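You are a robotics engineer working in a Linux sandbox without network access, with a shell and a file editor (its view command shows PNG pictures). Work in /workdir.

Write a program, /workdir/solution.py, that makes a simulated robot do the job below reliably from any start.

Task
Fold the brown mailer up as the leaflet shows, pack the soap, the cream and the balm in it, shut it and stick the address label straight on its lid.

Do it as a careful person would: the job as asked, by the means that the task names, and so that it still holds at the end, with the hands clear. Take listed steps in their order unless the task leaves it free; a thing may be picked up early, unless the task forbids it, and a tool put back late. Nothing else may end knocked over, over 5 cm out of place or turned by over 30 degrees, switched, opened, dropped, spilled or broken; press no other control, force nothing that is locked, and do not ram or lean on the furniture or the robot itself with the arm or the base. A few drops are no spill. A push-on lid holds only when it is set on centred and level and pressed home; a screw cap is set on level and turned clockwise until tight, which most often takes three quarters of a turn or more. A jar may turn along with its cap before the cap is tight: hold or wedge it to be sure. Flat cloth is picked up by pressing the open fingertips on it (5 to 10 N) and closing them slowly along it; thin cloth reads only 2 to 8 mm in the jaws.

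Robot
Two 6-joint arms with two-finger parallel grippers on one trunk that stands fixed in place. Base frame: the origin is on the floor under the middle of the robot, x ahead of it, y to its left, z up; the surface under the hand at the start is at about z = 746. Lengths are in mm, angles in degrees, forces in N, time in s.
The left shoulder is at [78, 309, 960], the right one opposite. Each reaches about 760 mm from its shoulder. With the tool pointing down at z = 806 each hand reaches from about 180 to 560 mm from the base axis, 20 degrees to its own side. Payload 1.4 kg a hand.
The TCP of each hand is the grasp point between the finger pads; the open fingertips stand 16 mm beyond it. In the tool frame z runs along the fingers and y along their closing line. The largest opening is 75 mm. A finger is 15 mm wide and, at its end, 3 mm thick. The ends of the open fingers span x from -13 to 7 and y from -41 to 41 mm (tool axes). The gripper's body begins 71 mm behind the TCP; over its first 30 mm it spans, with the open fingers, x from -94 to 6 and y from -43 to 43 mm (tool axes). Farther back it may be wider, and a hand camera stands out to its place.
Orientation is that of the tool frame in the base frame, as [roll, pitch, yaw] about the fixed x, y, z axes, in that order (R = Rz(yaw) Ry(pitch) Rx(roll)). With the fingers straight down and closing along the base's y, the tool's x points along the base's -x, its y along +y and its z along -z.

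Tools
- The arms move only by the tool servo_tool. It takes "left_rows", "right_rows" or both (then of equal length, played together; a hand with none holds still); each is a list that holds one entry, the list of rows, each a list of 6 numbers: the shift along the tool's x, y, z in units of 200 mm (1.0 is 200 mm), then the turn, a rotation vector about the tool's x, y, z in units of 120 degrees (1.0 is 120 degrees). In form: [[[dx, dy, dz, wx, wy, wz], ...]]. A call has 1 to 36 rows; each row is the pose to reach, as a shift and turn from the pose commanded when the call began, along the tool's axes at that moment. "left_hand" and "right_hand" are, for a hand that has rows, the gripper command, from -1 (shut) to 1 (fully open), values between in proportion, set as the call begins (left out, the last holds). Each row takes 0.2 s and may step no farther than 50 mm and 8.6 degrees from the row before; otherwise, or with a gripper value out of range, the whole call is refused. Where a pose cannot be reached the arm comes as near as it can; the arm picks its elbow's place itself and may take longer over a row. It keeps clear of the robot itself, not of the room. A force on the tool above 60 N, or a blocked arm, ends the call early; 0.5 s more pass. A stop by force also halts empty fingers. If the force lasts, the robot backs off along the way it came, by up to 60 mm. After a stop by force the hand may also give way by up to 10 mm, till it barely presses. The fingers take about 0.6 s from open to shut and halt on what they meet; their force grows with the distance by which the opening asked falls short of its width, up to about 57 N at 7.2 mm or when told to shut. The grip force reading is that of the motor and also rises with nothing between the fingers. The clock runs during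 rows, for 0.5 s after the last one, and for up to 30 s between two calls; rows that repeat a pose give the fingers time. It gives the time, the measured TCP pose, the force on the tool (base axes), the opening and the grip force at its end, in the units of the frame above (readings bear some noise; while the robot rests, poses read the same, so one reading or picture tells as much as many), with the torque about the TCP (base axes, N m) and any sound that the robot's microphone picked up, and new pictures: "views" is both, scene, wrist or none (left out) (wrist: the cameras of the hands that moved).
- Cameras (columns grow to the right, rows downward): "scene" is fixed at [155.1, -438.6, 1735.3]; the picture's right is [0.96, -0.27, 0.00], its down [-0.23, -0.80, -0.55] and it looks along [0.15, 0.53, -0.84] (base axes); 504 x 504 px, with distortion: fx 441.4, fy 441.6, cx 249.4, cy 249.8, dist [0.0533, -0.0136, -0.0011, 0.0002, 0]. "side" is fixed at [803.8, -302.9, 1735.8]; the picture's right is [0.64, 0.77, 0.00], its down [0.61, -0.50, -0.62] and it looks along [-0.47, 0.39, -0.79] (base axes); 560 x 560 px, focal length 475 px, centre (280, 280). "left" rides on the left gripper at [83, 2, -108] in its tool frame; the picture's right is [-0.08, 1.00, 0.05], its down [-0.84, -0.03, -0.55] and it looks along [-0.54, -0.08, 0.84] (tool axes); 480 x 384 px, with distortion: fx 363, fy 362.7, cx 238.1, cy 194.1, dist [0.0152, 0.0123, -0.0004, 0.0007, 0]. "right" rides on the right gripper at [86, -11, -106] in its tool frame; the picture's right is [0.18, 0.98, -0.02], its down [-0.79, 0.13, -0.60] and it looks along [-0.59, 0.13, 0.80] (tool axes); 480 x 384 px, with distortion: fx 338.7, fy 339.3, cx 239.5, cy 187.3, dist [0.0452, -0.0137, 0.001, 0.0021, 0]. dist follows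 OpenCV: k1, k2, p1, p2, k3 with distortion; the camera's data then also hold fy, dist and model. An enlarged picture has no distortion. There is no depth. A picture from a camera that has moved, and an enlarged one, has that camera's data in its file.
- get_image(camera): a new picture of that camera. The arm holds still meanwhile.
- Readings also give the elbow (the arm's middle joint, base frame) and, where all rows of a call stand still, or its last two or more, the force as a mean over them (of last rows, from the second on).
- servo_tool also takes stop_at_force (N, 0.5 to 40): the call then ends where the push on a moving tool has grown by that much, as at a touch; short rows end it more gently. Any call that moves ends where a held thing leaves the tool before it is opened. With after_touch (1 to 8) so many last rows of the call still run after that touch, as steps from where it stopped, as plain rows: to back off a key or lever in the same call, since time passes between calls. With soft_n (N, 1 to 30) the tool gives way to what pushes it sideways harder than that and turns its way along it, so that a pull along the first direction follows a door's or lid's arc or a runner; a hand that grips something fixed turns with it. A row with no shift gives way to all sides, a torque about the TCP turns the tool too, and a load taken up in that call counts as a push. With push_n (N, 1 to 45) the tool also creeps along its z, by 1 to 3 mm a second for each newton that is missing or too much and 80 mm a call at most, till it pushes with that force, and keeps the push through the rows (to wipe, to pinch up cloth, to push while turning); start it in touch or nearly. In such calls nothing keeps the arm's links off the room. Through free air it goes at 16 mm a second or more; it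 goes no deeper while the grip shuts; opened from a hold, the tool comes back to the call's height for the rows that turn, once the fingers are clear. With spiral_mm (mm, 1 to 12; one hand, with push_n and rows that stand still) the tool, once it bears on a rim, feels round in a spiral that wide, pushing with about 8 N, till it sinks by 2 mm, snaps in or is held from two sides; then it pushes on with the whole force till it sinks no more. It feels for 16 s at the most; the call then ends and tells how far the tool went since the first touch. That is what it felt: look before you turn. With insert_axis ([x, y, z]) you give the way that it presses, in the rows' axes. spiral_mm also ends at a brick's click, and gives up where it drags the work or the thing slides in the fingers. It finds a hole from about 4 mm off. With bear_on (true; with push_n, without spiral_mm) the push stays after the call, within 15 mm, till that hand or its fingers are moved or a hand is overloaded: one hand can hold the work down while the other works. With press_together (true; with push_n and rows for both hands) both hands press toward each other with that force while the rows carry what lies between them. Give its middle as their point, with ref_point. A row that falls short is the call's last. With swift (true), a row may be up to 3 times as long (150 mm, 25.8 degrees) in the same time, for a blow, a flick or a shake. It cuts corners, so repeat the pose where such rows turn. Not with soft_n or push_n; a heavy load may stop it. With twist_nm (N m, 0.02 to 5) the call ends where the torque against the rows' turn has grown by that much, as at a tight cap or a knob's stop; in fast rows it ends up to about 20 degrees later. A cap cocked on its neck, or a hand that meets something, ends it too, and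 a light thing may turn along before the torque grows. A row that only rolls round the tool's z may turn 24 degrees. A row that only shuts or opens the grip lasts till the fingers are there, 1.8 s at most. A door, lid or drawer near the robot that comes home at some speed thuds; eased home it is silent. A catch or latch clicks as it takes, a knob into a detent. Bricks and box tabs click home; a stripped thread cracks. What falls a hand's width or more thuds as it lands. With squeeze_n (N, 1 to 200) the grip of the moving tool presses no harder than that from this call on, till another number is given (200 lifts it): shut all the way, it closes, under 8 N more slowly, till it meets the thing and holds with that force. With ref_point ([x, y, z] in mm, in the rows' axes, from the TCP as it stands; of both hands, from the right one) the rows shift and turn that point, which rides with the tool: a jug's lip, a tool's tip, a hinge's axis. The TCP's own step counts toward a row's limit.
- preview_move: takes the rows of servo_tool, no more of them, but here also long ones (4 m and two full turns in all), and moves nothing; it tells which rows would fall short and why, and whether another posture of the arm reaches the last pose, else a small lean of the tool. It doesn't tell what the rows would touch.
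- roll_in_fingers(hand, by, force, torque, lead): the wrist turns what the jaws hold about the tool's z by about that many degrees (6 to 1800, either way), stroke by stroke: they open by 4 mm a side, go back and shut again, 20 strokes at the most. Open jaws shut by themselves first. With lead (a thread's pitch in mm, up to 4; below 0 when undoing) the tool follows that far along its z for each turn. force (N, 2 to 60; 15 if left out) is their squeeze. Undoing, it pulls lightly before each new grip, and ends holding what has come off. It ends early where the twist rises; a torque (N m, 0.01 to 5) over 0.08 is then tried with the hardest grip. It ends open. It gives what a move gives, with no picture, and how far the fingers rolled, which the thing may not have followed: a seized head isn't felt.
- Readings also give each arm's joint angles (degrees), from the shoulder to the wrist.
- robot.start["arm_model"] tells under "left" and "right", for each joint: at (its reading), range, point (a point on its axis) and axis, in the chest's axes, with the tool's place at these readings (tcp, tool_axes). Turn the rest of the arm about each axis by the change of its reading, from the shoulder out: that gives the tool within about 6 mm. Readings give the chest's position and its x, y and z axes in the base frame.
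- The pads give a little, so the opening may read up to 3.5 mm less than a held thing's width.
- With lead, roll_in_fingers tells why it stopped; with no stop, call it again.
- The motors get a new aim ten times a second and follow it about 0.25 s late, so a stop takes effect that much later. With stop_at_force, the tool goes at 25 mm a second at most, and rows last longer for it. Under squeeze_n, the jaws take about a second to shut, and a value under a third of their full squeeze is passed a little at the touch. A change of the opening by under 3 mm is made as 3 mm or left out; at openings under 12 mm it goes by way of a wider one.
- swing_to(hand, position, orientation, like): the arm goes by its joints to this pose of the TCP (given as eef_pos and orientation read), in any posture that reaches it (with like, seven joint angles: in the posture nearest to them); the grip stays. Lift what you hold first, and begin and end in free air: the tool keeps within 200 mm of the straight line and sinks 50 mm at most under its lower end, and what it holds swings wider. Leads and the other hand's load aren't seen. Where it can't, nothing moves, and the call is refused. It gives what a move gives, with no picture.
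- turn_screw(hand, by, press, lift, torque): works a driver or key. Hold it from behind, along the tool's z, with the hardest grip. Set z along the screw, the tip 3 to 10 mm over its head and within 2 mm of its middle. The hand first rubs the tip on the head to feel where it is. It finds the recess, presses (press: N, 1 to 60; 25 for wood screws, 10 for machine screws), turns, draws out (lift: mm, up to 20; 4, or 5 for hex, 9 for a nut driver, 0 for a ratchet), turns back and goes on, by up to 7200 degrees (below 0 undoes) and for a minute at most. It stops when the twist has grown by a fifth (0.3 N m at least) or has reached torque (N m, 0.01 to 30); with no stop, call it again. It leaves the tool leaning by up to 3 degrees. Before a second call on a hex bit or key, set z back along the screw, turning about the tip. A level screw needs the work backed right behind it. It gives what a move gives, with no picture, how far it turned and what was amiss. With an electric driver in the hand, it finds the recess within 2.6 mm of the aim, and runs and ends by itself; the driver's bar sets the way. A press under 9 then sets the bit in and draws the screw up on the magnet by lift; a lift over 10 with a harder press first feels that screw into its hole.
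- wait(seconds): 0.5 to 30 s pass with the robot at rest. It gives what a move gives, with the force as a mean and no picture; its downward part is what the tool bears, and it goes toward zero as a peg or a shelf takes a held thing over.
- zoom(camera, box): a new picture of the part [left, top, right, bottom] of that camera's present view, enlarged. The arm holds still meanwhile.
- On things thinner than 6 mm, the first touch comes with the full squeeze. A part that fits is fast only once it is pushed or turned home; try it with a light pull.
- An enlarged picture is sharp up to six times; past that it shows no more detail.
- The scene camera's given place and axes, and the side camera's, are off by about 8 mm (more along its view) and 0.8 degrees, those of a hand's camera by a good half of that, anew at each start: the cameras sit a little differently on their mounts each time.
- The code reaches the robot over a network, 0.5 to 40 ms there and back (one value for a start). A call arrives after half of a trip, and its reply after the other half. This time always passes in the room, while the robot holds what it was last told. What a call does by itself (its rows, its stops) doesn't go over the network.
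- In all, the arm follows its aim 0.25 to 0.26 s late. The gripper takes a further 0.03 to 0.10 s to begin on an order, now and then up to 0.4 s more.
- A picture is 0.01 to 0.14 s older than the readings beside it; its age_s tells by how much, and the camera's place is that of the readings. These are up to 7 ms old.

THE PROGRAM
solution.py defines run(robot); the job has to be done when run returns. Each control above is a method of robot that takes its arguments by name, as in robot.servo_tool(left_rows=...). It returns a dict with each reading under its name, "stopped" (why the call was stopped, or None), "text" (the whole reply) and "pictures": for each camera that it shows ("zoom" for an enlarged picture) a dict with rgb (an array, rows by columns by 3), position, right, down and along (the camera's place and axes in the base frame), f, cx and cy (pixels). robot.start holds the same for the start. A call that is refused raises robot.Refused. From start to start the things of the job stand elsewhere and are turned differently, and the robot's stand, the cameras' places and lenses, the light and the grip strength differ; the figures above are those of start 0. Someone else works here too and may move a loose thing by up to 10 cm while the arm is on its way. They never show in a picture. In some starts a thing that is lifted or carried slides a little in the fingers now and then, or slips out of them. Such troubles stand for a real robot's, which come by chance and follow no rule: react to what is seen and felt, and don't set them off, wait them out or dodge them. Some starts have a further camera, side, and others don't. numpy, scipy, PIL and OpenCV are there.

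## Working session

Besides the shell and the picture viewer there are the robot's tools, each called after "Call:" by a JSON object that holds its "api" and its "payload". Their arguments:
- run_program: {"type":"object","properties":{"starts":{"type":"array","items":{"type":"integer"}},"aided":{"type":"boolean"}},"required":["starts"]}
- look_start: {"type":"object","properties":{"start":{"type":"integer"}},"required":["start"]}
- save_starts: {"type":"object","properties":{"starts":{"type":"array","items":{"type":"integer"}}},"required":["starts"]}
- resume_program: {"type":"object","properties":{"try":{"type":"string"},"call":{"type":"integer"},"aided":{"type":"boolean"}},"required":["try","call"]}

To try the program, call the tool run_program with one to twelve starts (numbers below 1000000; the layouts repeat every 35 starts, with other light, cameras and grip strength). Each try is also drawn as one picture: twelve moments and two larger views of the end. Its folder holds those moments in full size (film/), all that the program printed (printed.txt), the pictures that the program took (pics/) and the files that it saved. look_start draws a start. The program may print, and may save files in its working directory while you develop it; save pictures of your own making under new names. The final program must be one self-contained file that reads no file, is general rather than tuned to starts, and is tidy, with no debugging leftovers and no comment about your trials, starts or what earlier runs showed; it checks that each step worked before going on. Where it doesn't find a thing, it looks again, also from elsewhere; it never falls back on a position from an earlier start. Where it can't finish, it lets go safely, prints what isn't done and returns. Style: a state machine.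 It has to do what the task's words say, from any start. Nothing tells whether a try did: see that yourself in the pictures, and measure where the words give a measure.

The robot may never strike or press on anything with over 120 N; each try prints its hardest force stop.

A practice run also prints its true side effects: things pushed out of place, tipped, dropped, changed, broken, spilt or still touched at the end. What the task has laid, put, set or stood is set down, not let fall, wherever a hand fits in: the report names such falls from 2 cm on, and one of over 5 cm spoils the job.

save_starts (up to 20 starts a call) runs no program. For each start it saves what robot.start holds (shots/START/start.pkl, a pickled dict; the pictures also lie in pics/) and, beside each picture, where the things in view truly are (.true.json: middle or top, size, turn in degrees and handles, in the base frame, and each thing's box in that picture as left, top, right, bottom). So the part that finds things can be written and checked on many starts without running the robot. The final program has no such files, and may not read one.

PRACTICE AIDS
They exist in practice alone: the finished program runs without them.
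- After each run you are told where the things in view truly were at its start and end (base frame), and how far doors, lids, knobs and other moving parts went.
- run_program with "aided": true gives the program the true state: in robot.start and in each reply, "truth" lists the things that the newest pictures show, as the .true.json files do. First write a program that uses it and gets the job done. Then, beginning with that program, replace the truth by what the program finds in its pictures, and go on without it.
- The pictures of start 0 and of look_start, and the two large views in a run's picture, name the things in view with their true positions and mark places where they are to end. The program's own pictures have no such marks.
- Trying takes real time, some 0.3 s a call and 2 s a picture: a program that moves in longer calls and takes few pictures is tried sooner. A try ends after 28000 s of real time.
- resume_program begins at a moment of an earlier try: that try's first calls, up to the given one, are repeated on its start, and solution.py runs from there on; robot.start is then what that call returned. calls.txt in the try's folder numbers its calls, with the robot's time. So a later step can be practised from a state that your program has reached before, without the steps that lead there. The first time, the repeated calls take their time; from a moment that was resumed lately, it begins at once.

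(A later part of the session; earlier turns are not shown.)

```bash
cd /workdir && cat src/n_job.py && cat tools/build.py
```

```text
from m_label import *  # DEV


# ---------------------------------------------------------------- the job

# Room (mm) that the flat blank should keep from each thing, and how much that matters.
ELBOW_ROOM = [("feeder", 12, 1.0), ("feeder", 70, 0.008), ("board", 14, 1.0), ("board", 45, 0.01), ("leaflet", 8, 1.0)]


class Job(Labeller):
    """The state machine. Each state does a step, checks it and names the state that follows."""

    TRIES = 6

    def __init__(self, robot):
        super().__init__(robot)
        self.state, self.visits = ("survey",), Counter()
        self.nearest, self.flaws = 0.0, []

    @property
    def troubles(self):
        """What ends a step as failed; that includes a fit that breaks down on a poor picture."""
        return Failure, self.rig.robot.Refused, ValueError, LookupError, cv2.error

    def run(self):
        while self.state != ("done",) and self.visits[self.state] < self.TRIES:
            if enter(self): return  # TRACE
            self.visits[self.state] += 1
            try:
                if self.shaken and self.state != ("survey",):
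                    free = [hand for hand in HANDS if hand not in self.burdens]
                    self.look(free[self.visits[self.state] % len(free)], "back", "lid")
                self.state = getattr(self, "state_" + self.state[0])(*self.state[1:])
            except self.troubles as trouble:
                print(f"{' '.join(self.state)}: {trouble}")
                if failed(self, trouble): return  # TRACE
                self.let_go()
        for hand in list(self.burdens):
            self.attempt(self.put_back, hand)
        self.let_go()
        if self.state != ("done",):
            self.flaws.append(f"the step '{' '.join(self.state)}' and all that follows it")
        print("Not done: " + "; ".join(self.flaws) if self.flaws else "The mailer is packed, shut and labelled.")

    def attempt(self, step, *args, **options):
        try:
            step(*args, **options)
        except self.troubles as trouble:
            print(f"letting go: {trouble}")

    def let_go(self):
        """Free the hands of the mailer and draw them back. What they carry stays in them."""
        for hand in sorted(HANDS, key=lambda h: h in self.holds):
            self.attempt(self.release, hand)
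            if hand not in self.burdens:
                self.attempt(self.rig.grip, hand, max(self.arms[hand].opening + 8, 26), squeeze_n=200)
            self.attempt(self.park, hand)
        self.angles.update(bottom=0.0, front=self.angles["front"] + self.angles["bottom"])
        self.shaken = True

    def crowding(self, spots, yaw, wishes=ELBOW_ROOM):
        """How badly the flat blank would lack room at each of these spots."""
        rim = cut_edges({})[0][::3] @ rot(EZ, yaw).T + spots[:, None]
        return 0.3 * np.maximum(self.nearest - spots[:, 0], 0) ** 2 + sum(
            weight * np.maximum(room - box_distance(rim, *self.obstacles[name]).min(1), 0) ** 2
            for name, room, weight in wishes)

    def folding_place(self):
        """Where the blank has room, both lying straight and turned for folding."""
        options = []
        for y in range(-150, 96, 5):
            spots = np.array([(x, y, 0) for x in range(370, 451, 5)])
            turned = np.array([turned_for_folding(x, y) for x in spots[:, 0]])
            cost = (self.crowding(spots, 0) + self.crowding(turned[:, :3, 3], heading_of(turned[0]), ELBOW_ROOM[:-1])) / 2
            cost += ((spots[:, 0] - 400) / 25) ** 2 + ((y + 60) / 35) ** 2
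            options.append((cost.min(), *spots[cost.argmin(), :2]))
        note("folding place", np.array(min(options)))  # TRACE
        return placed(*min(options)[1:], 0)

    def way_to(self, goal):
        """Places that lead the flat blank to the goal past its neighbours."""
        count = steps_between(self.place, goal, 100, 16)
        offsets = plan_grid((-60, -60), (61, 61), 6, 0).reshape(-1, 3)
        places = [blend(self.place, goal, i / count) for i in range(1, count)]
        costs = [self.crowding(p[:3, 3] + offsets, heading_of(p)) + (offsets ** 2).sum(1) / 100 for p in places]
        return [shifted(p, offsets[cost.argmin()]) for p, cost in zip(places, costs)] + [goal]

    def box_place(self, room, yaw, low, high, x=410):
        """A place for the box with this room to the feeder, between these bounds of y."""
        return placed(max(x, self.nearest - 45), np.clip(corners(self.obstacles["feeder"])[:, 1].max() + room, low, high), yaw)

    def closing_place(self):
        return self.box_place(210, 0, 15, 55)

    def state_survey(self):
        for hand in HANDS:
            self.park(hand)
        if not self.find_blank():
            raise Failure("the blank is not in sight")
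        x, y = self.place[:2, 3]
        self.obstacles = {"right": Block(placed(400, y - 530, 0), vec(400, 300, 80)),
                          "left": Block(placed(400, y + 530, 0), vec(400, 300, 30)),
                          "leaflet": Block(placed(x + 400, y, 0), vec(110, 400, 230))}
        self.calibrate("right")
        self.check_blank()
        self.recentre("right")
        anchor(self)  # TRACE
        self.nearest = self.place[0, 3] - 28
        self.find_label(self.beside("right"))
        self.park("right")
        self.calibrate("left")
        self.check_blank()
        self.find_leaflet("left")
        self.find_cartons(CARTONS, self.beside("left"))
        del self.obstacles["left"]
        self.find_board()
        self.shaken = False
        self.look("left", "left inner", "lid")
        return "align",

    def state_align(self):
        goal, attempt = self.folding_place(), self.visits[self.state] - 1
        if steps_between(self.place, goal, 7 + 3 * attempt, 2.5 + attempt / 2) == 1:
            return "tip",
        # The fingers take the diagonal that turns the blank best, or the other one if that has not worked.
        ahead = (1 if heading_of(self.place) > 0 else -1) * (-1) ** (attempt in (2, 4))
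        self.slide(vec(ahead * (DEPTH + 8), EAR_END + 3, 0), vec(ahead * 9, 16, 0), self.way_to(goal))
        self.park("right")
        self.look("left", "left inner", "lid")
        return self.state

    def state_tip(self):
        if self.angles["bottom"] > 8 or self.angles["front"] > 15:
            return "prop",
        if steps_between(self.place, self.folding_place(), 24, 5.5) > 1:
            self.let_go()
            del self.visits["align",]
            return "align",
        self.tip_up()
        self.look("left", "lid", "left wing")
        return ("prop",) if self.angles["bottom"] > 8 else self.state

    def state_prop(self):
        if self.angles["back"] > 30:
            return "back",
        if self.angles["bottom"] + self.angles["front"] < 8:
            return "tip",
        self.raise_back()
        self.look("right", "lid", "right inner")
        return self.state

    def push_off(self):
        """If the blank has slipped toward the robot, push it off by the ears of its back wall."""
        goal = turned_for_folding(*self.folding_place()[:2, 3])
        way, yaw = min(goal[0, 3], 410) - self.place[0, 3], heading_of(self.place)
        if way < 25 or self.place[0, 3] > 377:
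            return
        self.release("right")
        turn = np.clip(heading_of(goal) - yaw, -way / 4, way / 4)
        self.slide(vec(DEPTH - 4, 125, 12), -14 * EX, [placed(*self.place[:2, 3] + (way, 0), yaw + turn)], (1, -1, 1))
        self.park("right")
        self.look("left", "back", "left back ear", "left front ear")

    def state_back(self):
        self.push_off()
        if self.angles["back"] > 80:
            return "front",
        self.hold_flap()
        self.set_back()
        self.look("left", "back", "left back ear", "left front ear")
        return self.state

    def state_front(self):
        if self.angles["front"] > 75:
            return "ear", "left", "back"
        self.hold_flap()
        self.set_front()
        self.look("left", "back", "left back ear", "left front ear")
        return self.state

    def state_ear(self, side, wall):
        if self.angles[f"{side} {wall} ear"] > 88 - self.visits[self.state]:
            return ("ear", side, "front") if wall == "back" else ("flap", side)
        self.hold_flap() if side == "left" else self.take_side("left")
        self.fold_ear(side, wall)
        self.look(side, "back", side + " back ear", side + " front ear", side + " outer")
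        return self.state

    def steady(self, side):
        """The other hand grips the box while this side's flap is folded."""
        if self.holds.get(other(side)) not in ("front", "side"):
            self.take_front("right", [{"back": 88}]) if side == "left" else self.take_side("left")
            self.look(side, "back", side + " top", side + " inner")

    def state_flap(self, side):
        if self.angles[side + " outer"] > 20:
            return "roll", side
        self.steady(side)
        self.raise_flap(side)
        self.look(side, "back", side + " top", side + " inner")
        return self.state

    def state_roll(self, side):
        if side in self.walls:
            return ("swap",) if side == "left" else ("turn",)
        self.steady(side)
        leaning_back, askew = self.angles["back"] < 82, heading_of(self.place) > 8
        if leaning_back:
            self.square_back(side)
        if askew:
            self.carry(other(side), placed(max(self.place[0, 3], 405), self.place[1, 3] + 15, 0))
        if leaning_back or askew:
            self.look(side, "back", side + " top", side + " inner")
        self.roll_flap(side)
        self.release(other(side))
        self.park(other(side))
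        return self.state

    def state_swap(self):
        self.take_side("left")
        self.carry("left", self.box_place(340, 0, -60, min(self.place[1, 3] + 120, 150), 398))
        self.look("right", "back", "right back ear", "right front ear")
        return "ear", "right", "back"

    def state_turn(self):
        self.take_side("right")
        self.carry("right", self.box_place(210, 40, -30, 60, 385))
        self.release("right")
        self.park("right")
        self.look("left", "back")
        return "pick", "cream"

    def state_pick(self, name):
        if self.visits["stow", name] and self.lies_inside(name):
            return "packed", name
        last = self.goods[name]
        way = [Block(blend(last.place, self.place, k), vec(90, 90, 0)) for k in (0.4, 0.75, 1)]
        self.find_cartons([name], self.around(last, 260) + [self.around(b, 440)[0] for b in way] + self.beside("left"))
        if steps_between(last.place, self.goods[name].place, 30, 360) > 1:
            self.find_cartons([name], self.around(self.goods[name], 260))
        self.rig.heard = ""
        self.pick(name)
        if "crack" in self.rig.heard:
            self.flaws.append(f"the carton of the {name} has been dented")
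        return "stow", name

    def state_stow(self, name):
        if "left" in self.burdens:
            self.stow(name)
            self.look("left", "back")
        return "packed" if self.lies_inside(name) else "pick", name

    def state_packed(self, name):
        self.packed.append(name)
        self.obstacles.pop(name, None)
        rest = [n for n in CARTONS if n not in self.packed]
        return ("pick", rest[0]) if rest else ("face",)

    def state_face(self):
        self.take_side("right")
        self.carry("right", self.box_place(175, 0, -40, 60))
        self.look("left", "lid", "left wing")
        return "wing", "left"

    def state_wing(self, side):
        wing = side + " wing"
        if self.angles[wing] > 93 - 2 * self.visits[self.state]:
            return ("wing", "right") if side == "left" else ("tuck",)
        self.take_side(other(side))
        if side in self.holds:
            self.release(side)
            self.park(side)
        if side == "right" and self.visits[self.state] == 1:
            self.carry("left", self.closing_place())
            self.look(side, "lid", wing)
        self.turn_wing(side) if self.angles[wing] < 35 else self.pinch_wing(side)
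        self.look(side, "lid", wing, "tuck")
        return self.state

    def state_tuck(self):
        if self.angles["tuck"] > 28:
            return "lid",
        self.take_side("left")
        self.break_tuck("right")
        self.release("left")
        self.park("left")
        self.look("right", "lid", "tuck")
        return self.state

    def state_lid(self):
        if self.angles["lid"] + self.angles["back"] > 177:
            return "peel",
        if not self.tucked_in() and (self.angles["lid"] > 14 or steps_between(self.place, self.closing_place(), 22, 6) > 1):
            return "reopen",
        self.visits.pop(("reopen",), None)
        self.make_way("left")
        self.shut_lid("right")
        self.park("left")
        self.look("right", "lid")
        return self.state if self.tucked_in() else ("reopen",)

    def state_reopen(self):
        if self.angles["lid"] > 14:
            shapes = [{"lid": a} for a in np.linspace(0, self.angles["lid"], 4)]
            self.hold("right", -15, [4 - WIDTH], 30, shapes, height=HEIGHT + THICK)
            self.raise_lid("left")
        elif steps_between(self.place, self.closing_place(), 22, 6) > 1:
            self.take_side("left")
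            self.carry("left", self.closing_place())
        else:
            return "lid",
        self.let_go()
        return self.state

    def state_peel(self):
        self.find_label(self.around(self.label, 230) + self.beside("right"))
        grip, take_tilt, lay_tilt, turn = self.plan_label()
        if turn:
            self.slide(vec(DEPTH + 11, 70, 50), 14 * EX, [self.place @ placed(0, 0, turn)])
            self.park("left")
            self.look("right", "lid")
            return self.state
        self.take_label(grip, take_tilt, lay_tilt)
        return "stick",

    def state_stick(self):
        if "right" in self.burdens:
            self.look("left", "lid")
            self.stick_label()
        return ("rub",) if self.label_on_lid() is not None else ("peel",)

    def state_rub(self):
        self.rub_label()
        self.look("right", "lid")
        off = self.label_on_lid()
        note("label off", off, lab(), lab("brown mailer"), tr("lid"))  # TRACE
        if off is None or np.hypot(*off[:2]) > 15 or abs(off[5]) > 6:
            self.flaws.append("the label is not straight in the middle of the lid")
        if self.angles["lid"] + self.angles["back"] < 174:
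            self.flaws.append("the lid has come up again")
        return "done",


def run(robot):
    Job(robot).run()
"""build.py exp/NAME.py [checkpoint.pkl] -> solution.py (development build)"""
import sys,glob,base64,zlib
parts=[open(f).read() for f in sorted(glob.glob('/workdir/src/[a-z]_*.py'))]
s='\n'.join(l for p in parts for l in p.split('\n') if not l.endswith('# DEV'))
ck=" ".join(base64.b64encode(zlib.compress(open(f,"rb").read())).decode() for f in sys.argv[2:])
s+='\nCHECKPOINT = %r\n'%ck+open(sys.argv[1]).read()
compile(s,'solution.py','exec')
open('/workdir/solution.py','w').write(s)
```

```bash
cd /workdir && cat src/f_moves.py src/i_sides.py
```

```text
from e_survey import *  # DEV


# ---------------------------------------------------------------- planned moves

class Stop:
    """A place for the fingertips, on a face with this normal, while the mailer has these angles."""

    def __init__(self, point, normal, angles, skip=(), lean=180):
        self.point, self.normal, self.angles, self.skip, self.lean = point, normal, angles, skip, lean

    def poses(self, turns, spot=TIP):
        reach = np.abs(self.normal @ turns) @ vec(6.1, 1.9, 0)
        return poses_at(self.point + reach[:, None] * self.normal, turns, spot)


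def fork(rim, way, opening, tilt, lean=0.0, out=0.0, up=0.0, depth=0.0):
    """Tool pose astride an edge, which lies so deep on the outer finger's pad. At tilt 90 the fingers
    run along the panel; way tells on which side the camera is."""
    r = rot(EX, -tilt) @ rot(EY, lean) @ leaning(0, 0, 180 if way > 0 else 0)
    return rim @ frame(r, vec(0, out, up) - r @ vec(0, way * opening / 2, TIP[2] - depth))


class Mover(Bench):
    """Moves whose hand orientation is chosen by the room there is."""

    def strain(self, hand, poses, angles, opening=0.0, skip=(), mate=True, push=np.zeros(3)):
        """Per pose: 0 with ample room, 1 where the arm just touches something or a joint is at its end."""
        arm, poses = self.arms[hand], np.asarray(poses)
        q = arm.posture(poses)[0]
        cost = np.maximum((18 - arm.chain.margin(q)) / 14, (34 - q[:, 2]) / 22)
        cost = np.maximum(cost, (16 - plate_gap(arm, q, opening, push)) / 13)
        near = np.flatnonzero(cost < 1)
        cost[cost >= 1] += 3
        if not len(near):
            return cost
        centres, radii, _ = body_spheres(arm, poses[near], opening)
        want = np.full(len(radii), 20.0)
        spheres = hand_spheres(opening)
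        want[:len(spheres)] = np.clip(0.2 * np.hypot(spheres[:, 0], spheres[:, 2] - TIP[2]), 0, 20)
        free = centres[..., 2].copy()
        low = free - radii < 250
        lying = [n for n, t in folded(angles).items() if t[2, 2] > 0.999 and t[2, 3] < 1]
        free[low] = np.minimum(free[low], card_distance(centres[low], self.place, angles, lying + list(skip)))
        for place, half in self.boxes():
            free = np.minimum(free, box_distance(centres, place, half) - 4)
        lack = ((want - free + radii) / (want + 2.5)).max(-1)
        if mate:
            theirs = self.arms[other(hand)]
            there, their_radii, _ = body_spheres(theirs, theirs.goal, theirs.opening)
            big, bigger = radii > 3, their_radii > 3
            apart = sphere_gap(centres[:, big], radii[big], there[bigger], their_radii[bigger])
            lack = np.maximum(lack, (40 - apart) / 26)
        cost[near] = np.maximum(cost[near], lack)
        return np.maximum(cost, 0)

    def plan(self, hand, stops, liking=None, opening=0.0, spot=TIP, turns=None, mate=True):
        """One tool pose per stop, with much room and little turning from one to the next."""
        turns = self.place[:3, :3] @ (LEANINGS if turns is None else turns)
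        extra = np.zeros(len(turns)) if liking is None else liking(turns)
        trail, total = [], None
        for stop in stops:
            poses = stop.poses(turns, spot)
            strain = self.strain(hand, poses, stop.angles, opening, stop.skip, mate)
            good = np.flatnonzero((strain < 1.4) & (-turns[:, 2, 2] >= math.cos(math.radians(stop.lean))))
            if not len(good):
                note("no room at", len(trail), strain.min(), self.strain(hand, poses, stop.angles, opening, stop.skip, False).min())  # TRACE
                raise Failure(f"the {hand} hand has no room for its move")
            q = self.arms[hand].posture(poses[good])[0]
            cost, before = 2 * strain[good] ** 2 / (1.5 - strain[good]) + extra[good], None
            if trail:
                turn = turn_between(turns[good], trail[-1][0][:, :3, :3])
                step = turn / 150 + (turn / 50) ** 2 + 1e3 * (turn > 36)
                step += total + 1e3 * (np.abs(q[:, None, 5] - trail[-1][1][:, 5]) > 70)
                before = step.argmin(1)
                cost = cost + step.min(1)
            total = cost
            trail.append((poses[good], q, before, strain[good]))
        if total.min() > 1e3:
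            raise Failure(f"the {hand} hand has no room for its move")
        i, path, worst = total.argmin(), [], []
        for poses, _, before, strain in trail[::-1]:
            path.append(poses[i])
            worst.append(strain[i])  # TRACE
            i = None if before is None else before[i]
        note("plan", hand, [lean_of(inv(self.place) @ p) for p in path[::-1]], np.array(worst[::-1]))  # TRACE
        return path[::-1]

    def choose(self, hand, options, stages, mate=True, skip=()):
        """The option whose poses have most room. Each stage is (pose of an option, angles, opening)."""
        strains = np.array([self.strain(hand, [pose(*o) for _, o in options], angles, opening, skip, mate)
                            for pose, angles, opening in stages])
        worst = strains.max(0)
        best = np.argmin(worst ** 2 + 0.2 * strains.mean(0) + 5 * (worst >= 1) + [cost for cost, _ in options])
        note("choose", hand, options[best][1], strains[:, best])  # TRACE
        if worst[best] >= 0.8: k = stages[strains[:, best].argmax()]; "MOCK" in globals() and draw(self, {hand: k[0](*options[best][1])}, k[1], {hand: k[2]}); note(why(self, hand, k[0](*options[best][1]), k[1], k[2], skip))  # TRACE
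        if worst[best] >= 1.3:
            raise Failure(f"the {hand} hand has no room for its move")
        return options[best][1]

    def lookout(self, hand, points, way, distance):
        """A pose from which the hand's camera sees the points clear of the fingers, from about this way and distance."""
        arm = self.arms[hand]
        eye = arm.eye()
        sight = eye[:3, :3] @ unit(vec(0, -0.2, 1))
        off = np.degrees(np.arccos(np.clip(-(LEANINGS @ sight) @ unit(way), -1, 1)))
        turns, off = LEANINGS[off < 50], off[off < 50]
        scales, middle = (1, 0.8, 1.3), (points.min(0) + points.max(0)) / 2
        poses = np.vstack([poses_at(middle, turns, eye[:3, 3] + k * distance * sight) for k in scales])
        q = arm.posture(poses)[0]
        cost = np.concatenate([(off / 20) ** 2 + 3 * abs(k - 1) for k in scales])
        cost += np.linalg.norm((q - arm.q) * LEVER, axis=1) / 500 + 1e3 * ((arm.chain.margin(q) < 6) | (q[:, 2] < 20))
        eyes, tip = poses @ eye, apply(inv(eye), TIP)
        x, y, z = np.moveaxis((points - eyes[:, None, :3, 3]) @ eyes[:, :3, :3], -1, 0)
        behind_fingers = np.abs(x / z - tip[0] / tip[2]) < 0.05 + 0.75 * (y / z - tip[1] / tip[2])
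        cost += 6 * ((np.abs(x) > 0.62 * z) | (np.abs(y) > 0.49 * z) | behind_fingers).mean(1)
        for part in np.array_split(np.argsort(cost)[:600], 10):
            good = part[(self.room(hand, poses[part], arm.opening).min(-1) > 25) & (cost[part] < 1e3)]
            if len(good):
                return poses[good[0]]
        raise Failure(f"the {hand} hand has no room to look")

    def panel(self, name, angles=None):
        return self.place @ folded(self.angles if angles is None else angles)[name]

    def face(self, panel, point, angles=None):
        """Where a point of a panel lies, and the normal of the panel's inner face."""
        t = self.panel(panel, angles)
        return apply(t, point), t[:3, 2]

    def rim(self, panel, point, heading, angles=None):
        """A frame on a panel's edge: x along the edge, y outward, z off the inner face."""
        return self.panel(panel, angles) @ placed(*point, heading - 90)

    def shape(self, changes):
        return {**self.angles, **changes}

    def hold(self, hand, u, spots, force, shapes=(), opening=0.0, height=THICK):
        """Press the mailer on the table at one of these spots across it, clear of the shapes that it is to take.

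        Open fingers keep it from turning.
        """
        arm, outboard = self.arms[hand], abs(spots[0]) > WIDTH
        if outboard:
            self.angles.update({f"{hand} {part}": 0.0 for part in ("outer", "top", "inner")})
        turns = self.place[:3, :3] @ (STANCES if opening else LEANINGS[LEANINGS[:, 2, 2] < -0.7])
        poses = np.vstack([Stop(apply(self.place, (u, v, height)), EZ, self.angles).poses(turns) for v in spots])
        strain = np.max([self.strain(hand, poses, self.shape(a), opening, (), False, -force * EZ)
                         for a in shapes or [{}]], 0)
        centres, radii, _ = body_spheres(arm, poses, opening)
        across = (radii - SIGN[hand] * apply(inv(self.place), centres)[..., 1]).max(1)
        cost = 3 * strain ** 2 + across / 60 + 2 * (1 + poses[:, 2, 2])
        lead = np.abs(arm.lead(arm.posture(poses)[0], -force * EZ)).max(1)
        if not opening:
            # A single fingertip skids away under a wrist that gives too much.
            cost += (np.maximum(lead - 12, 0) / 4) ** 2
        pose = poses[cost.argmin()]
        note("hold", hand, u, spots[cost.argmin() // len(turns)], force, lean_of(inv(self.place) @ pose), strain[cost.argmin()], "lead", lead[cost.argmin()], "across", across[cost.argmin()])  # TRACE
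        if strain[cost.argmin()] >= 0.9: note(why(self, hand, pose, self.shape((shapes or [{}])[-1]), opening)); "MOCK" in globals() and draw(self, {hand: pose}, self.shape((shapes or [{}])[-1]), {hand: opening})  # TRACE
        if strain[cost.argmin()] >= 1.3:
            raise Failure(f"the {hand} hand has no room to hold the mailer")
        raised = math.tan(math.radians(self.angles["bottom" if u > -DEPTH else "front"])) * abs(u + DEPTH)
        self.release(hand)
        self.go(hand, shifted(pose, (20 + raised) * EZ), opening, [shifted(pose, 0.7 * raised * EZ)], 40)
        self.holds[hand] = "flap" if outboard else "face"
        self.shove(hand, [pose], [-force / 2 * EZ], 20)
        self.rig.press(hand, -force * EZ, 6)

    def slide(self, nook, outward, places, opposite=(-1, -1, 1)):
        """Close two fingertips in on the mailer, at this point and its opposite, and slide it through these places."""
        stages = [self.place]
        for place in places:
            a, n = stages[-1], steps_between(stages[-1], place, 7, 2.0)
            stages += [blend(a, place, (i + 1) / n) for i in range(n)]
        stages = [blend(*stages[:2], k) for k in (0, 0.15, 0.5)] + stages[1:] + stages[-1:] * 2
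        paths, pushes, clear, down = {}, {}, {}, 1.7 * (nook[2] == 0)
        for hand, s in SIGN.items():
            turns = np.array([leaning(h, t, 180 - s * k) for t in (0, 8, 16, 24, 32)
                              for h in range(0, 360 if t else 1, 30) for k in (0, 30, 60, 90)])
            middle, flip = stages[len(stages) // 2][:3, :3], np.maximum(opposite, s)

            def at(place, out=0.0):
                point = apply(place, (nook + out * (outward + 30 * EZ)) * flip)
                return Stop(point, EZ, self.angles).poses(place[:3, :3] @ middle.T @ turns)

            checks = [at(p) for p in stages[::4]] + [at(stages[0], 1), at(stages[-1], 1)]
            strain = np.max([self.strain(hand, poses, self.angles, 0, PANELS if i else (), False)
                             for i, poses in enumerate(checks)], 0)
            best = np.argmin(3 * strain ** 2 + 8 * turns[:, 2, 2] + turns[:, 0, 0] / 2)
            note("slide", hand, lean_of(turns[best]), strain[best])  # TRACE
            if strain[best] >= 1.3:
                raise Failure(f"the {hand} hand has no room to slide the mailer")
            path = paths[hand] = [at(p)[best] for p in stages]
            drags = [unit(b[:3, 3] - a[:3, 3] + 3 * EZ) * vec(1, 1, 0) for a, b in zip(path, path[1:])]
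            pushes[hand] = np.array([down * (drag - EZ) - (0.5 if down else 2.5) * p[:3, :3] @ unit(flip * outward)
                                     for drag, p in zip(drags, stages)])
            clear[hand] = [shifted(path[i], stages[i][:3, :3] @ (flip * outward)) for i in (0, -1)]
            self.go(hand, shifted(clear[hand][0], 20 * EZ), 0, clear[hand][:1], 40)
        self.rig.play({h: clear[h][:1] + through(clear[h][0], paths[h][:1], 25) for h in HANDS}, None,
                      {h: np.linspace(-down * EZ, pushes[h][0] + down / 4 * EZ, 5) for h in HANDS})
        count, extra = len(stages) - 1, {hand: np.zeros(3) for hand in HANDS}
        for rows in np.array_split(np.arange(count - 1), math.ceil(count / 4)) + [[count - 1]]:
            self.rig.play({h: [paths[h][i + 1] for i in rows] for h in HANDS}, None, {h: pushes[h][rows] + extra[h] for h in HANDS})
            extra = {h: np.clip(extra[h] + 0.5 * self.arms[h].lag() * vec(1, 1, 0), -3, 3) for h in HANDS}
            for h in paths: st(self, "slide %s" % extra[h], h)  # TRACE
        self.place = stages[-1]
        self.rig.play({h: [shifted(blend(paths[h][-1], clear[h][1], k), 30 * k * k * EZ) for k in (0, 0.3, 0.6, 1)] for h in HANDS})

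    def lift_off(self, hand, height=25):
        self.rig.press(hand, np.zeros(3), 2)
        self.rig.line(hand, [shifted(self.arms[hand].goal, height * EZ)], 60)

    def release(self, hand):
        """End this hand's hold on the mailer, if it has one."""
        hold = self.holds.pop(hand, None)
        if hold in ("face", "flap"):
            self.lift_off(hand, 14)
        elif hold == "corner":
            self.rig.press(hand, np.zeros(3), 2)
            self.rig.grip(hand, 75)
            self.rig.line(hand, [backed(self.arms[hand].goal, 65)], 60)
        elif hold:
            self.rig.press(hand, np.zeros(3), 1)
            self.rig.grip(hand, 30, 2)
            self.rig.line(hand, [shifted(self.arms[hand].goal, (HEIGHT + 16 - self.arms[hand].tip[2]) * EZ)])

    def shove(self, hand, poses, pushes, speed=60, grip=None):
        """Go through the poses while the fingertips exert the push that belongs to each."""
        arm = self.arms[hand]
        if DEV.get("step") and len(poses) > 2: return [(self.shove(hand, [p], [f], speed, grip), st(self, "step", hand, DEV["step"](arm))) for p, f in zip(poses, pushes)]  # TRACE
        path, forces = [arm.goal], [arm.push]
        for pose, push in zip(poses, pushes):
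            leg = through(path[-1], [pose], speed)
            path += leg
            forces += list(np.linspace(forces[-1], push, len(leg) + 1)[1:])
        self.rig.play({hand: path[1:]}, None if grip is None else {hand: grip}, {hand: forces[1:]})

    def guide(self, hand, poses, pushes, speed=40, extra=np.zeros(3)):
        """Shove through the poses one by one, and add to the pushes what it takes to keep up."""
        for pose, push in zip(poses, pushes):
            self.shove(hand, [pose], [push + extra], speed)
            extra = np.clip(extra + 0.6 * self.arms[hand].lag(), -2.5, 2.5)
            st(self, "guide %s" % extra, hand)  # TRACE
        return extra
from h_walls import *  # DEV


# ---------------------------------------------------------------- the double side walls

def on_flap(outer, roll, along):
    """How far out from the side crease, and how high, a point on the inner wall's outer face is."""
    return (polar(TOP_AT - WIDTH, outer) + polar(INNER_AT - TOP_AT, outer + roll / 2) + polar(along, outer + roll)
            + polar(MID, outer + roll - 90) + (0, MID))


class SideFolder(WallFolder):

    def take_front(self, hand, shapes=()):
        """Grip the front wall from above. That squares it, and the box then goes with this hand."""
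        if self.holds.get(hand) == "front":
            return
        self.release(hand)
        self.make_way(hand)
        s, opening = SIGN[hand], 44
        upright = self.shape({"front": 90})

        def at(way, lean, v):
            return fork(self.rim("front", (-DEPTH - HEIGHT, s * v), 180, upright), way, THICK, 90, lean, depth=28)

        options = [(w, b, v) for w in (1, -1) for b in range(-40, 41, 10) for v in (24, 40, 56)]
        centres, radii, _ = body_spheres(self.arms[hand], [at(*o) for o in options], 0)
        across = (radii - s * apply(inv(self.place), centres)[..., 1]).max(1)
        pose = at(*self.choose(hand, list(zip(across / 80, options)),
                               [(at, {**upright, **a}, opening) for a in shapes or [{}]], False, ["front"]))
        self.go(hand, shifted(pose, 45 * EZ), opening, [pose])
        self.rig.grip(hand, 0)
        st(self, "took", hand)  # TRACE
        self.holds[hand] = "front"
        if not 1 < self.arms[hand].opening < 5:
            raise Failure("the front wall is not in the fingers")
        self.rig.press(hand, -12 * EZ)
        slip = gap(self.place, self.arms[hand].pose)[:3] - gap(self.place, pose)[:3]
        self.angles, self.grasp = upright, shifted(inv(self.place) @ pose, slip * EY)
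        self.follow(hand)

    def take_side(self, hand):
        """Grip a finished side wall from above, near its front end."""
        if self.holds.get(hand) == "side":
            return
        self.make_way(hand)
        s = SIGN[hand]
        crease = self.rim("bottom", (-12, s * WIDTH), s * 90)

        def at(lean):
            return fork(crease, s, 9.7, 0, -s * lean, MID, 42)

        pose = at(*self.choose(hand, [(abs(b - 48) / 50, (b,)) for b in range(20, 57, 4)], [(at, self.angles, 36)],
                               skip=[n for n in PANELS if n.startswith(hand) and "wing" not in n]))
        self.go(hand, shifted(pose, 36 * EZ), 36, [pose])
        self.rig.grip(hand, 0)
        st(self, "took", hand)  # TRACE
        self.holds[hand] = "side"
        if not 6 < self.arms[hand].opening < 12:
            raise Failure("the side wall is not in the fingers")
        self.grasp = inv(self.place) @ pose
        self.rig.press(hand, -6 * EZ)

    def follow(self, hand):
        """The box stands where the hand that grips it has got to."""
        pose = self.arms[hand].pose
        turn = placed(0, 0, heading_of(pose @ inv(self.grasp)))
        self.place = shifted(turn, (pose[:3, 3] - apply(turn, self.grasp[:3, 3])) * vec(1, 1, 0))

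    def carry(self, hand, place):
        """Slide the held box to another place."""
        self.make_way(hand)
        self.shove(hand, [place @ self.grasp] * 2, [np.zeros(3), -8 * EZ], 50)
        self.follow(hand)

    def heel(self, hand, rise):
        """Roll the held box so that its flap on the far side from this hand leaves the table."""
        foot = EAR_END if self.angles[hand + " back ear"] < 45 else WIDTH
        pose = self.place @ hinge(SIGN[hand] * foot * EY, -SIGN[hand] * EX, math.degrees(rise / (foot + INNER_END))) @ self.grasp
        self.shove(hand, [pose, pose], [np.zeros(3), -12 * EZ * (rise == 0)], 40)
        if rise == 0:
            self.follow(hand)

    def raise_flap(self, hand):
        """Carry the side flap up by its edge until the outer wall stands and the inner wall leans in."""
        s, opening = SIGN[hand], 30
        crease = self.rim("bottom", (-2, s * WIDTH), s * 90)
        length = INNER_END - INNER_AT

        def at(lean, outer, roll):
            tilt = np.interp(outer, (10, 90), (40, 25))
            tip = on_flap(outer, roll, length) - polar(15, max(outer + roll, 90 - tilt))
            return fork(crease, s, opening, tilt, -s * lean * min(1, outer / 60), tip[0], max(tip[1], 4))

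        steps = ((10, 8), (25, 12), (45, 16), (65, 22), (82, 32), (92, 50), (94, 75))
        lean, = self.choose(hand, [(b / 200, (b,)) for b in range(0, 41, 5)],
                            [(lambda b, k=k: at(b, *k), self.angles, opening) for k in steps[2::2]])
        self.go(hand, fork(crease, s, 50, 40, 0, 180, 75), 50)
        edge = on_flap(self.angles[hand + " outer"], self.angles[hand + " top"] + self.angles[hand + " inner"], length)
        self.heel(other(hand), max(72 - edge[1], 1))
        st(self, "heeled", other(hand))  # TRACE
        self.rig.line(hand, [fork(crease, s, 50, 40, 0, *tip) for tip in ((150, 56), (108, 38))], 50)
        self.heel(other(hand), 0)
        crease = self.rim("bottom", (-2, s * WIDTH), s * 90)
        st(self, "under", hand)  # TRACE
        self.shove(hand, [at(lean, *k) for k in steps[1:]], [crease[:3, :3] @ vec(0, *polar(1, sum(k) + 90)) for k in steps[1:]],
                   60, opening)
        st(self, "flap up", hand)  # TRACE
        self.rig.call("wait", seconds=5)
        self.rig.line(hand, [at(lean, *k) for k in ((85, 55), (65, 40), (45, 28), (32, 22))], 80)
        st(self, "flap eased", hand)  # TRACE
        self.angles.update({hand + " outer": 36, hand + " top": 33, hand + " inner": 3})

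    def roll_flap(self, hand):
        """One finger rolls the inner wall over the ears, the other backs the outer wall; then they pinch."""
        s, wide = SIGN[hand], 62
        crease = self.rim("bottom", (28, s * WIDTH), s * 90)
        outer, roll = self.angles[hand + " outer"], self.angles[hand + " top"] + self.angles[hand + " inner"]

        def over(lean, outer, roll, tilt, off=0.0):
            tip = on_flap(outer, roll, 38) + polar(off + 1, outer + roll - 90) + polar(wide, -tilt)
            less = np.interp(outer + roll, (80, 200), (lean - 22, 0))
            return shifted(fork(crease, s, wide, tilt, s * (less - lean), *tip), -1.2 * less * self.place[:3, 0])

        def astride(lean, opening, height, tilt):
            return fork(crease, s, opening, tilt, -s * lean, MID, height)

        steep = np.clip(112 - outer - roll, 20, 50)
        steps = [(outer, roll, steep, 10), ((outer + 85) / 2, roll + 8, steep)]
        steps += [k for k in ((86, 55, 22), (92, 80, 20)) if k[1] > roll + 8] + [(92, 108, 15)]
        lean, = self.choose(hand, [(b / 50, (b,)) for b in (44, 48)],
                            [(lambda b: over(b, *steps[0]), self.angles, wide),
                             (lambda b: over(b, *steps[-1]), self.angles, wide),
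                             (lambda b: astride(b, 12, 25, 0), self.angles, 30)],
                            skip=[n for n in PANELS if n.startswith(hand) and "wing" not in n])
        if roll < 90:
            self.go(hand, over(lean, *steps[0]), wide)
            self.shove(hand, [over(lean, *k) for k in steps[1:]],
                       [crease[:3, :3] @ vec(0, *polar(1 + k[1] / 40, k[0] + k[1] + 90)) for k in steps[1:]], 45)
        else:
            # A flap that has been rolled before is lifted by its outer wall, or its edge would come down on the ears.
            first, *arc = [fork(crease, s, 75, 96 - a, -s * lean * a / 90, *(polar(56, a) + (MID, 0)))
                           for a in np.linspace(outer - 14, 90, 5)]
            self.go(hand, backed(first, 25), 75, [first, *arc], 40)
            self.rig.line(hand, [astride(lean, 60, 56, 8)] * 2, grip=60)
        st(self, "over", hand)  # TRACE
        self.holds[hand] = "side"
        for opening, height, tilt in ((52, 38, 6), (36, 30, 2), (20, 24, 0)):
            self.shove(hand, [astride(lean, opening, height, tilt)] * 2, [-1.5 * EZ] * 2, 50, opening)
        self.angles.update({f"{hand} {part}": 90.0 for part in ("outer", "top", "inner", "front ear", "back ear")})
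        arm, palm = self.arms[hand], 66 - 79 * math.cos(math.radians(lean)) + 6.5 * math.sin(math.radians(lean))
        for attempt in range(9):
            self.rig.play({hand: [astride(lean, 9, palm + 8, 0)] * 5}, {hand: 0}, squeeze_n=200)
            st(self, "shut", hand)  # TRACE
            if arm.opening < 6:
                raise Failure(f"the {hand} wall is not in the fingers")
            if arm.opening > 9.4:
                # The tabs scrape on the bottom: rolling the shut hand outward lifts the inner wall.
                self.rig.line(hand, [astride(lean, 14, palm + 12, 9)] * 3)
                st(self, "sheared", hand)  # TRACE
                if arm.opening < 11.5 + 0.3 * attempt:
                    self.rig.line(hand, [astride(lean, 9, palm + 8, 0)] * 3)
                    st(self, "shut", hand)  # TRACE
            if arm.opening < 9.8 + 0.3 * attempt and self.rig.heard.count("click") < 2:
                # The tabs stand on the bottom: with a slack grip the palm presses them into their slots.
                self.rig.grip(hand, 0, squeeze_n=9)
                self.shove(hand, [astride(lean, 9, palm + k, 0) for k in (0, 0, 0, 0, 9, 9, 9)],
                           [-min(12 + 2 * attempt, 24) * k * EZ for k in (1, 1, 1, 1, 0, 0, 0)], 30)
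                st(self, "press", hand)  # TRACE
            if self.rig.heard.count("click") > 1:
                break
            self.rig.grip(hand, 26, squeeze_n=200)
        if "click" not in self.rig.heard:
            self.angles.update({f"{hand} outer": 80, f"{hand} top": 75, f"{hand} inner": 55})
            raise Failure(f"the tabs of the {hand} wall did not click home")
        self.rig.play({hand: [astride(lean, 9, palm + 4, 0)] * 3}, {hand: 0}, {hand: [-6 * EZ]}, squeeze_n=200)
        self.rig.heard = ""
        self.walls.append(hand)
        self.angles.update(front=89.5, back=89.5)
        self.follow(other(hand))
        self.grasp = inv(self.place) @ arm.pose
```

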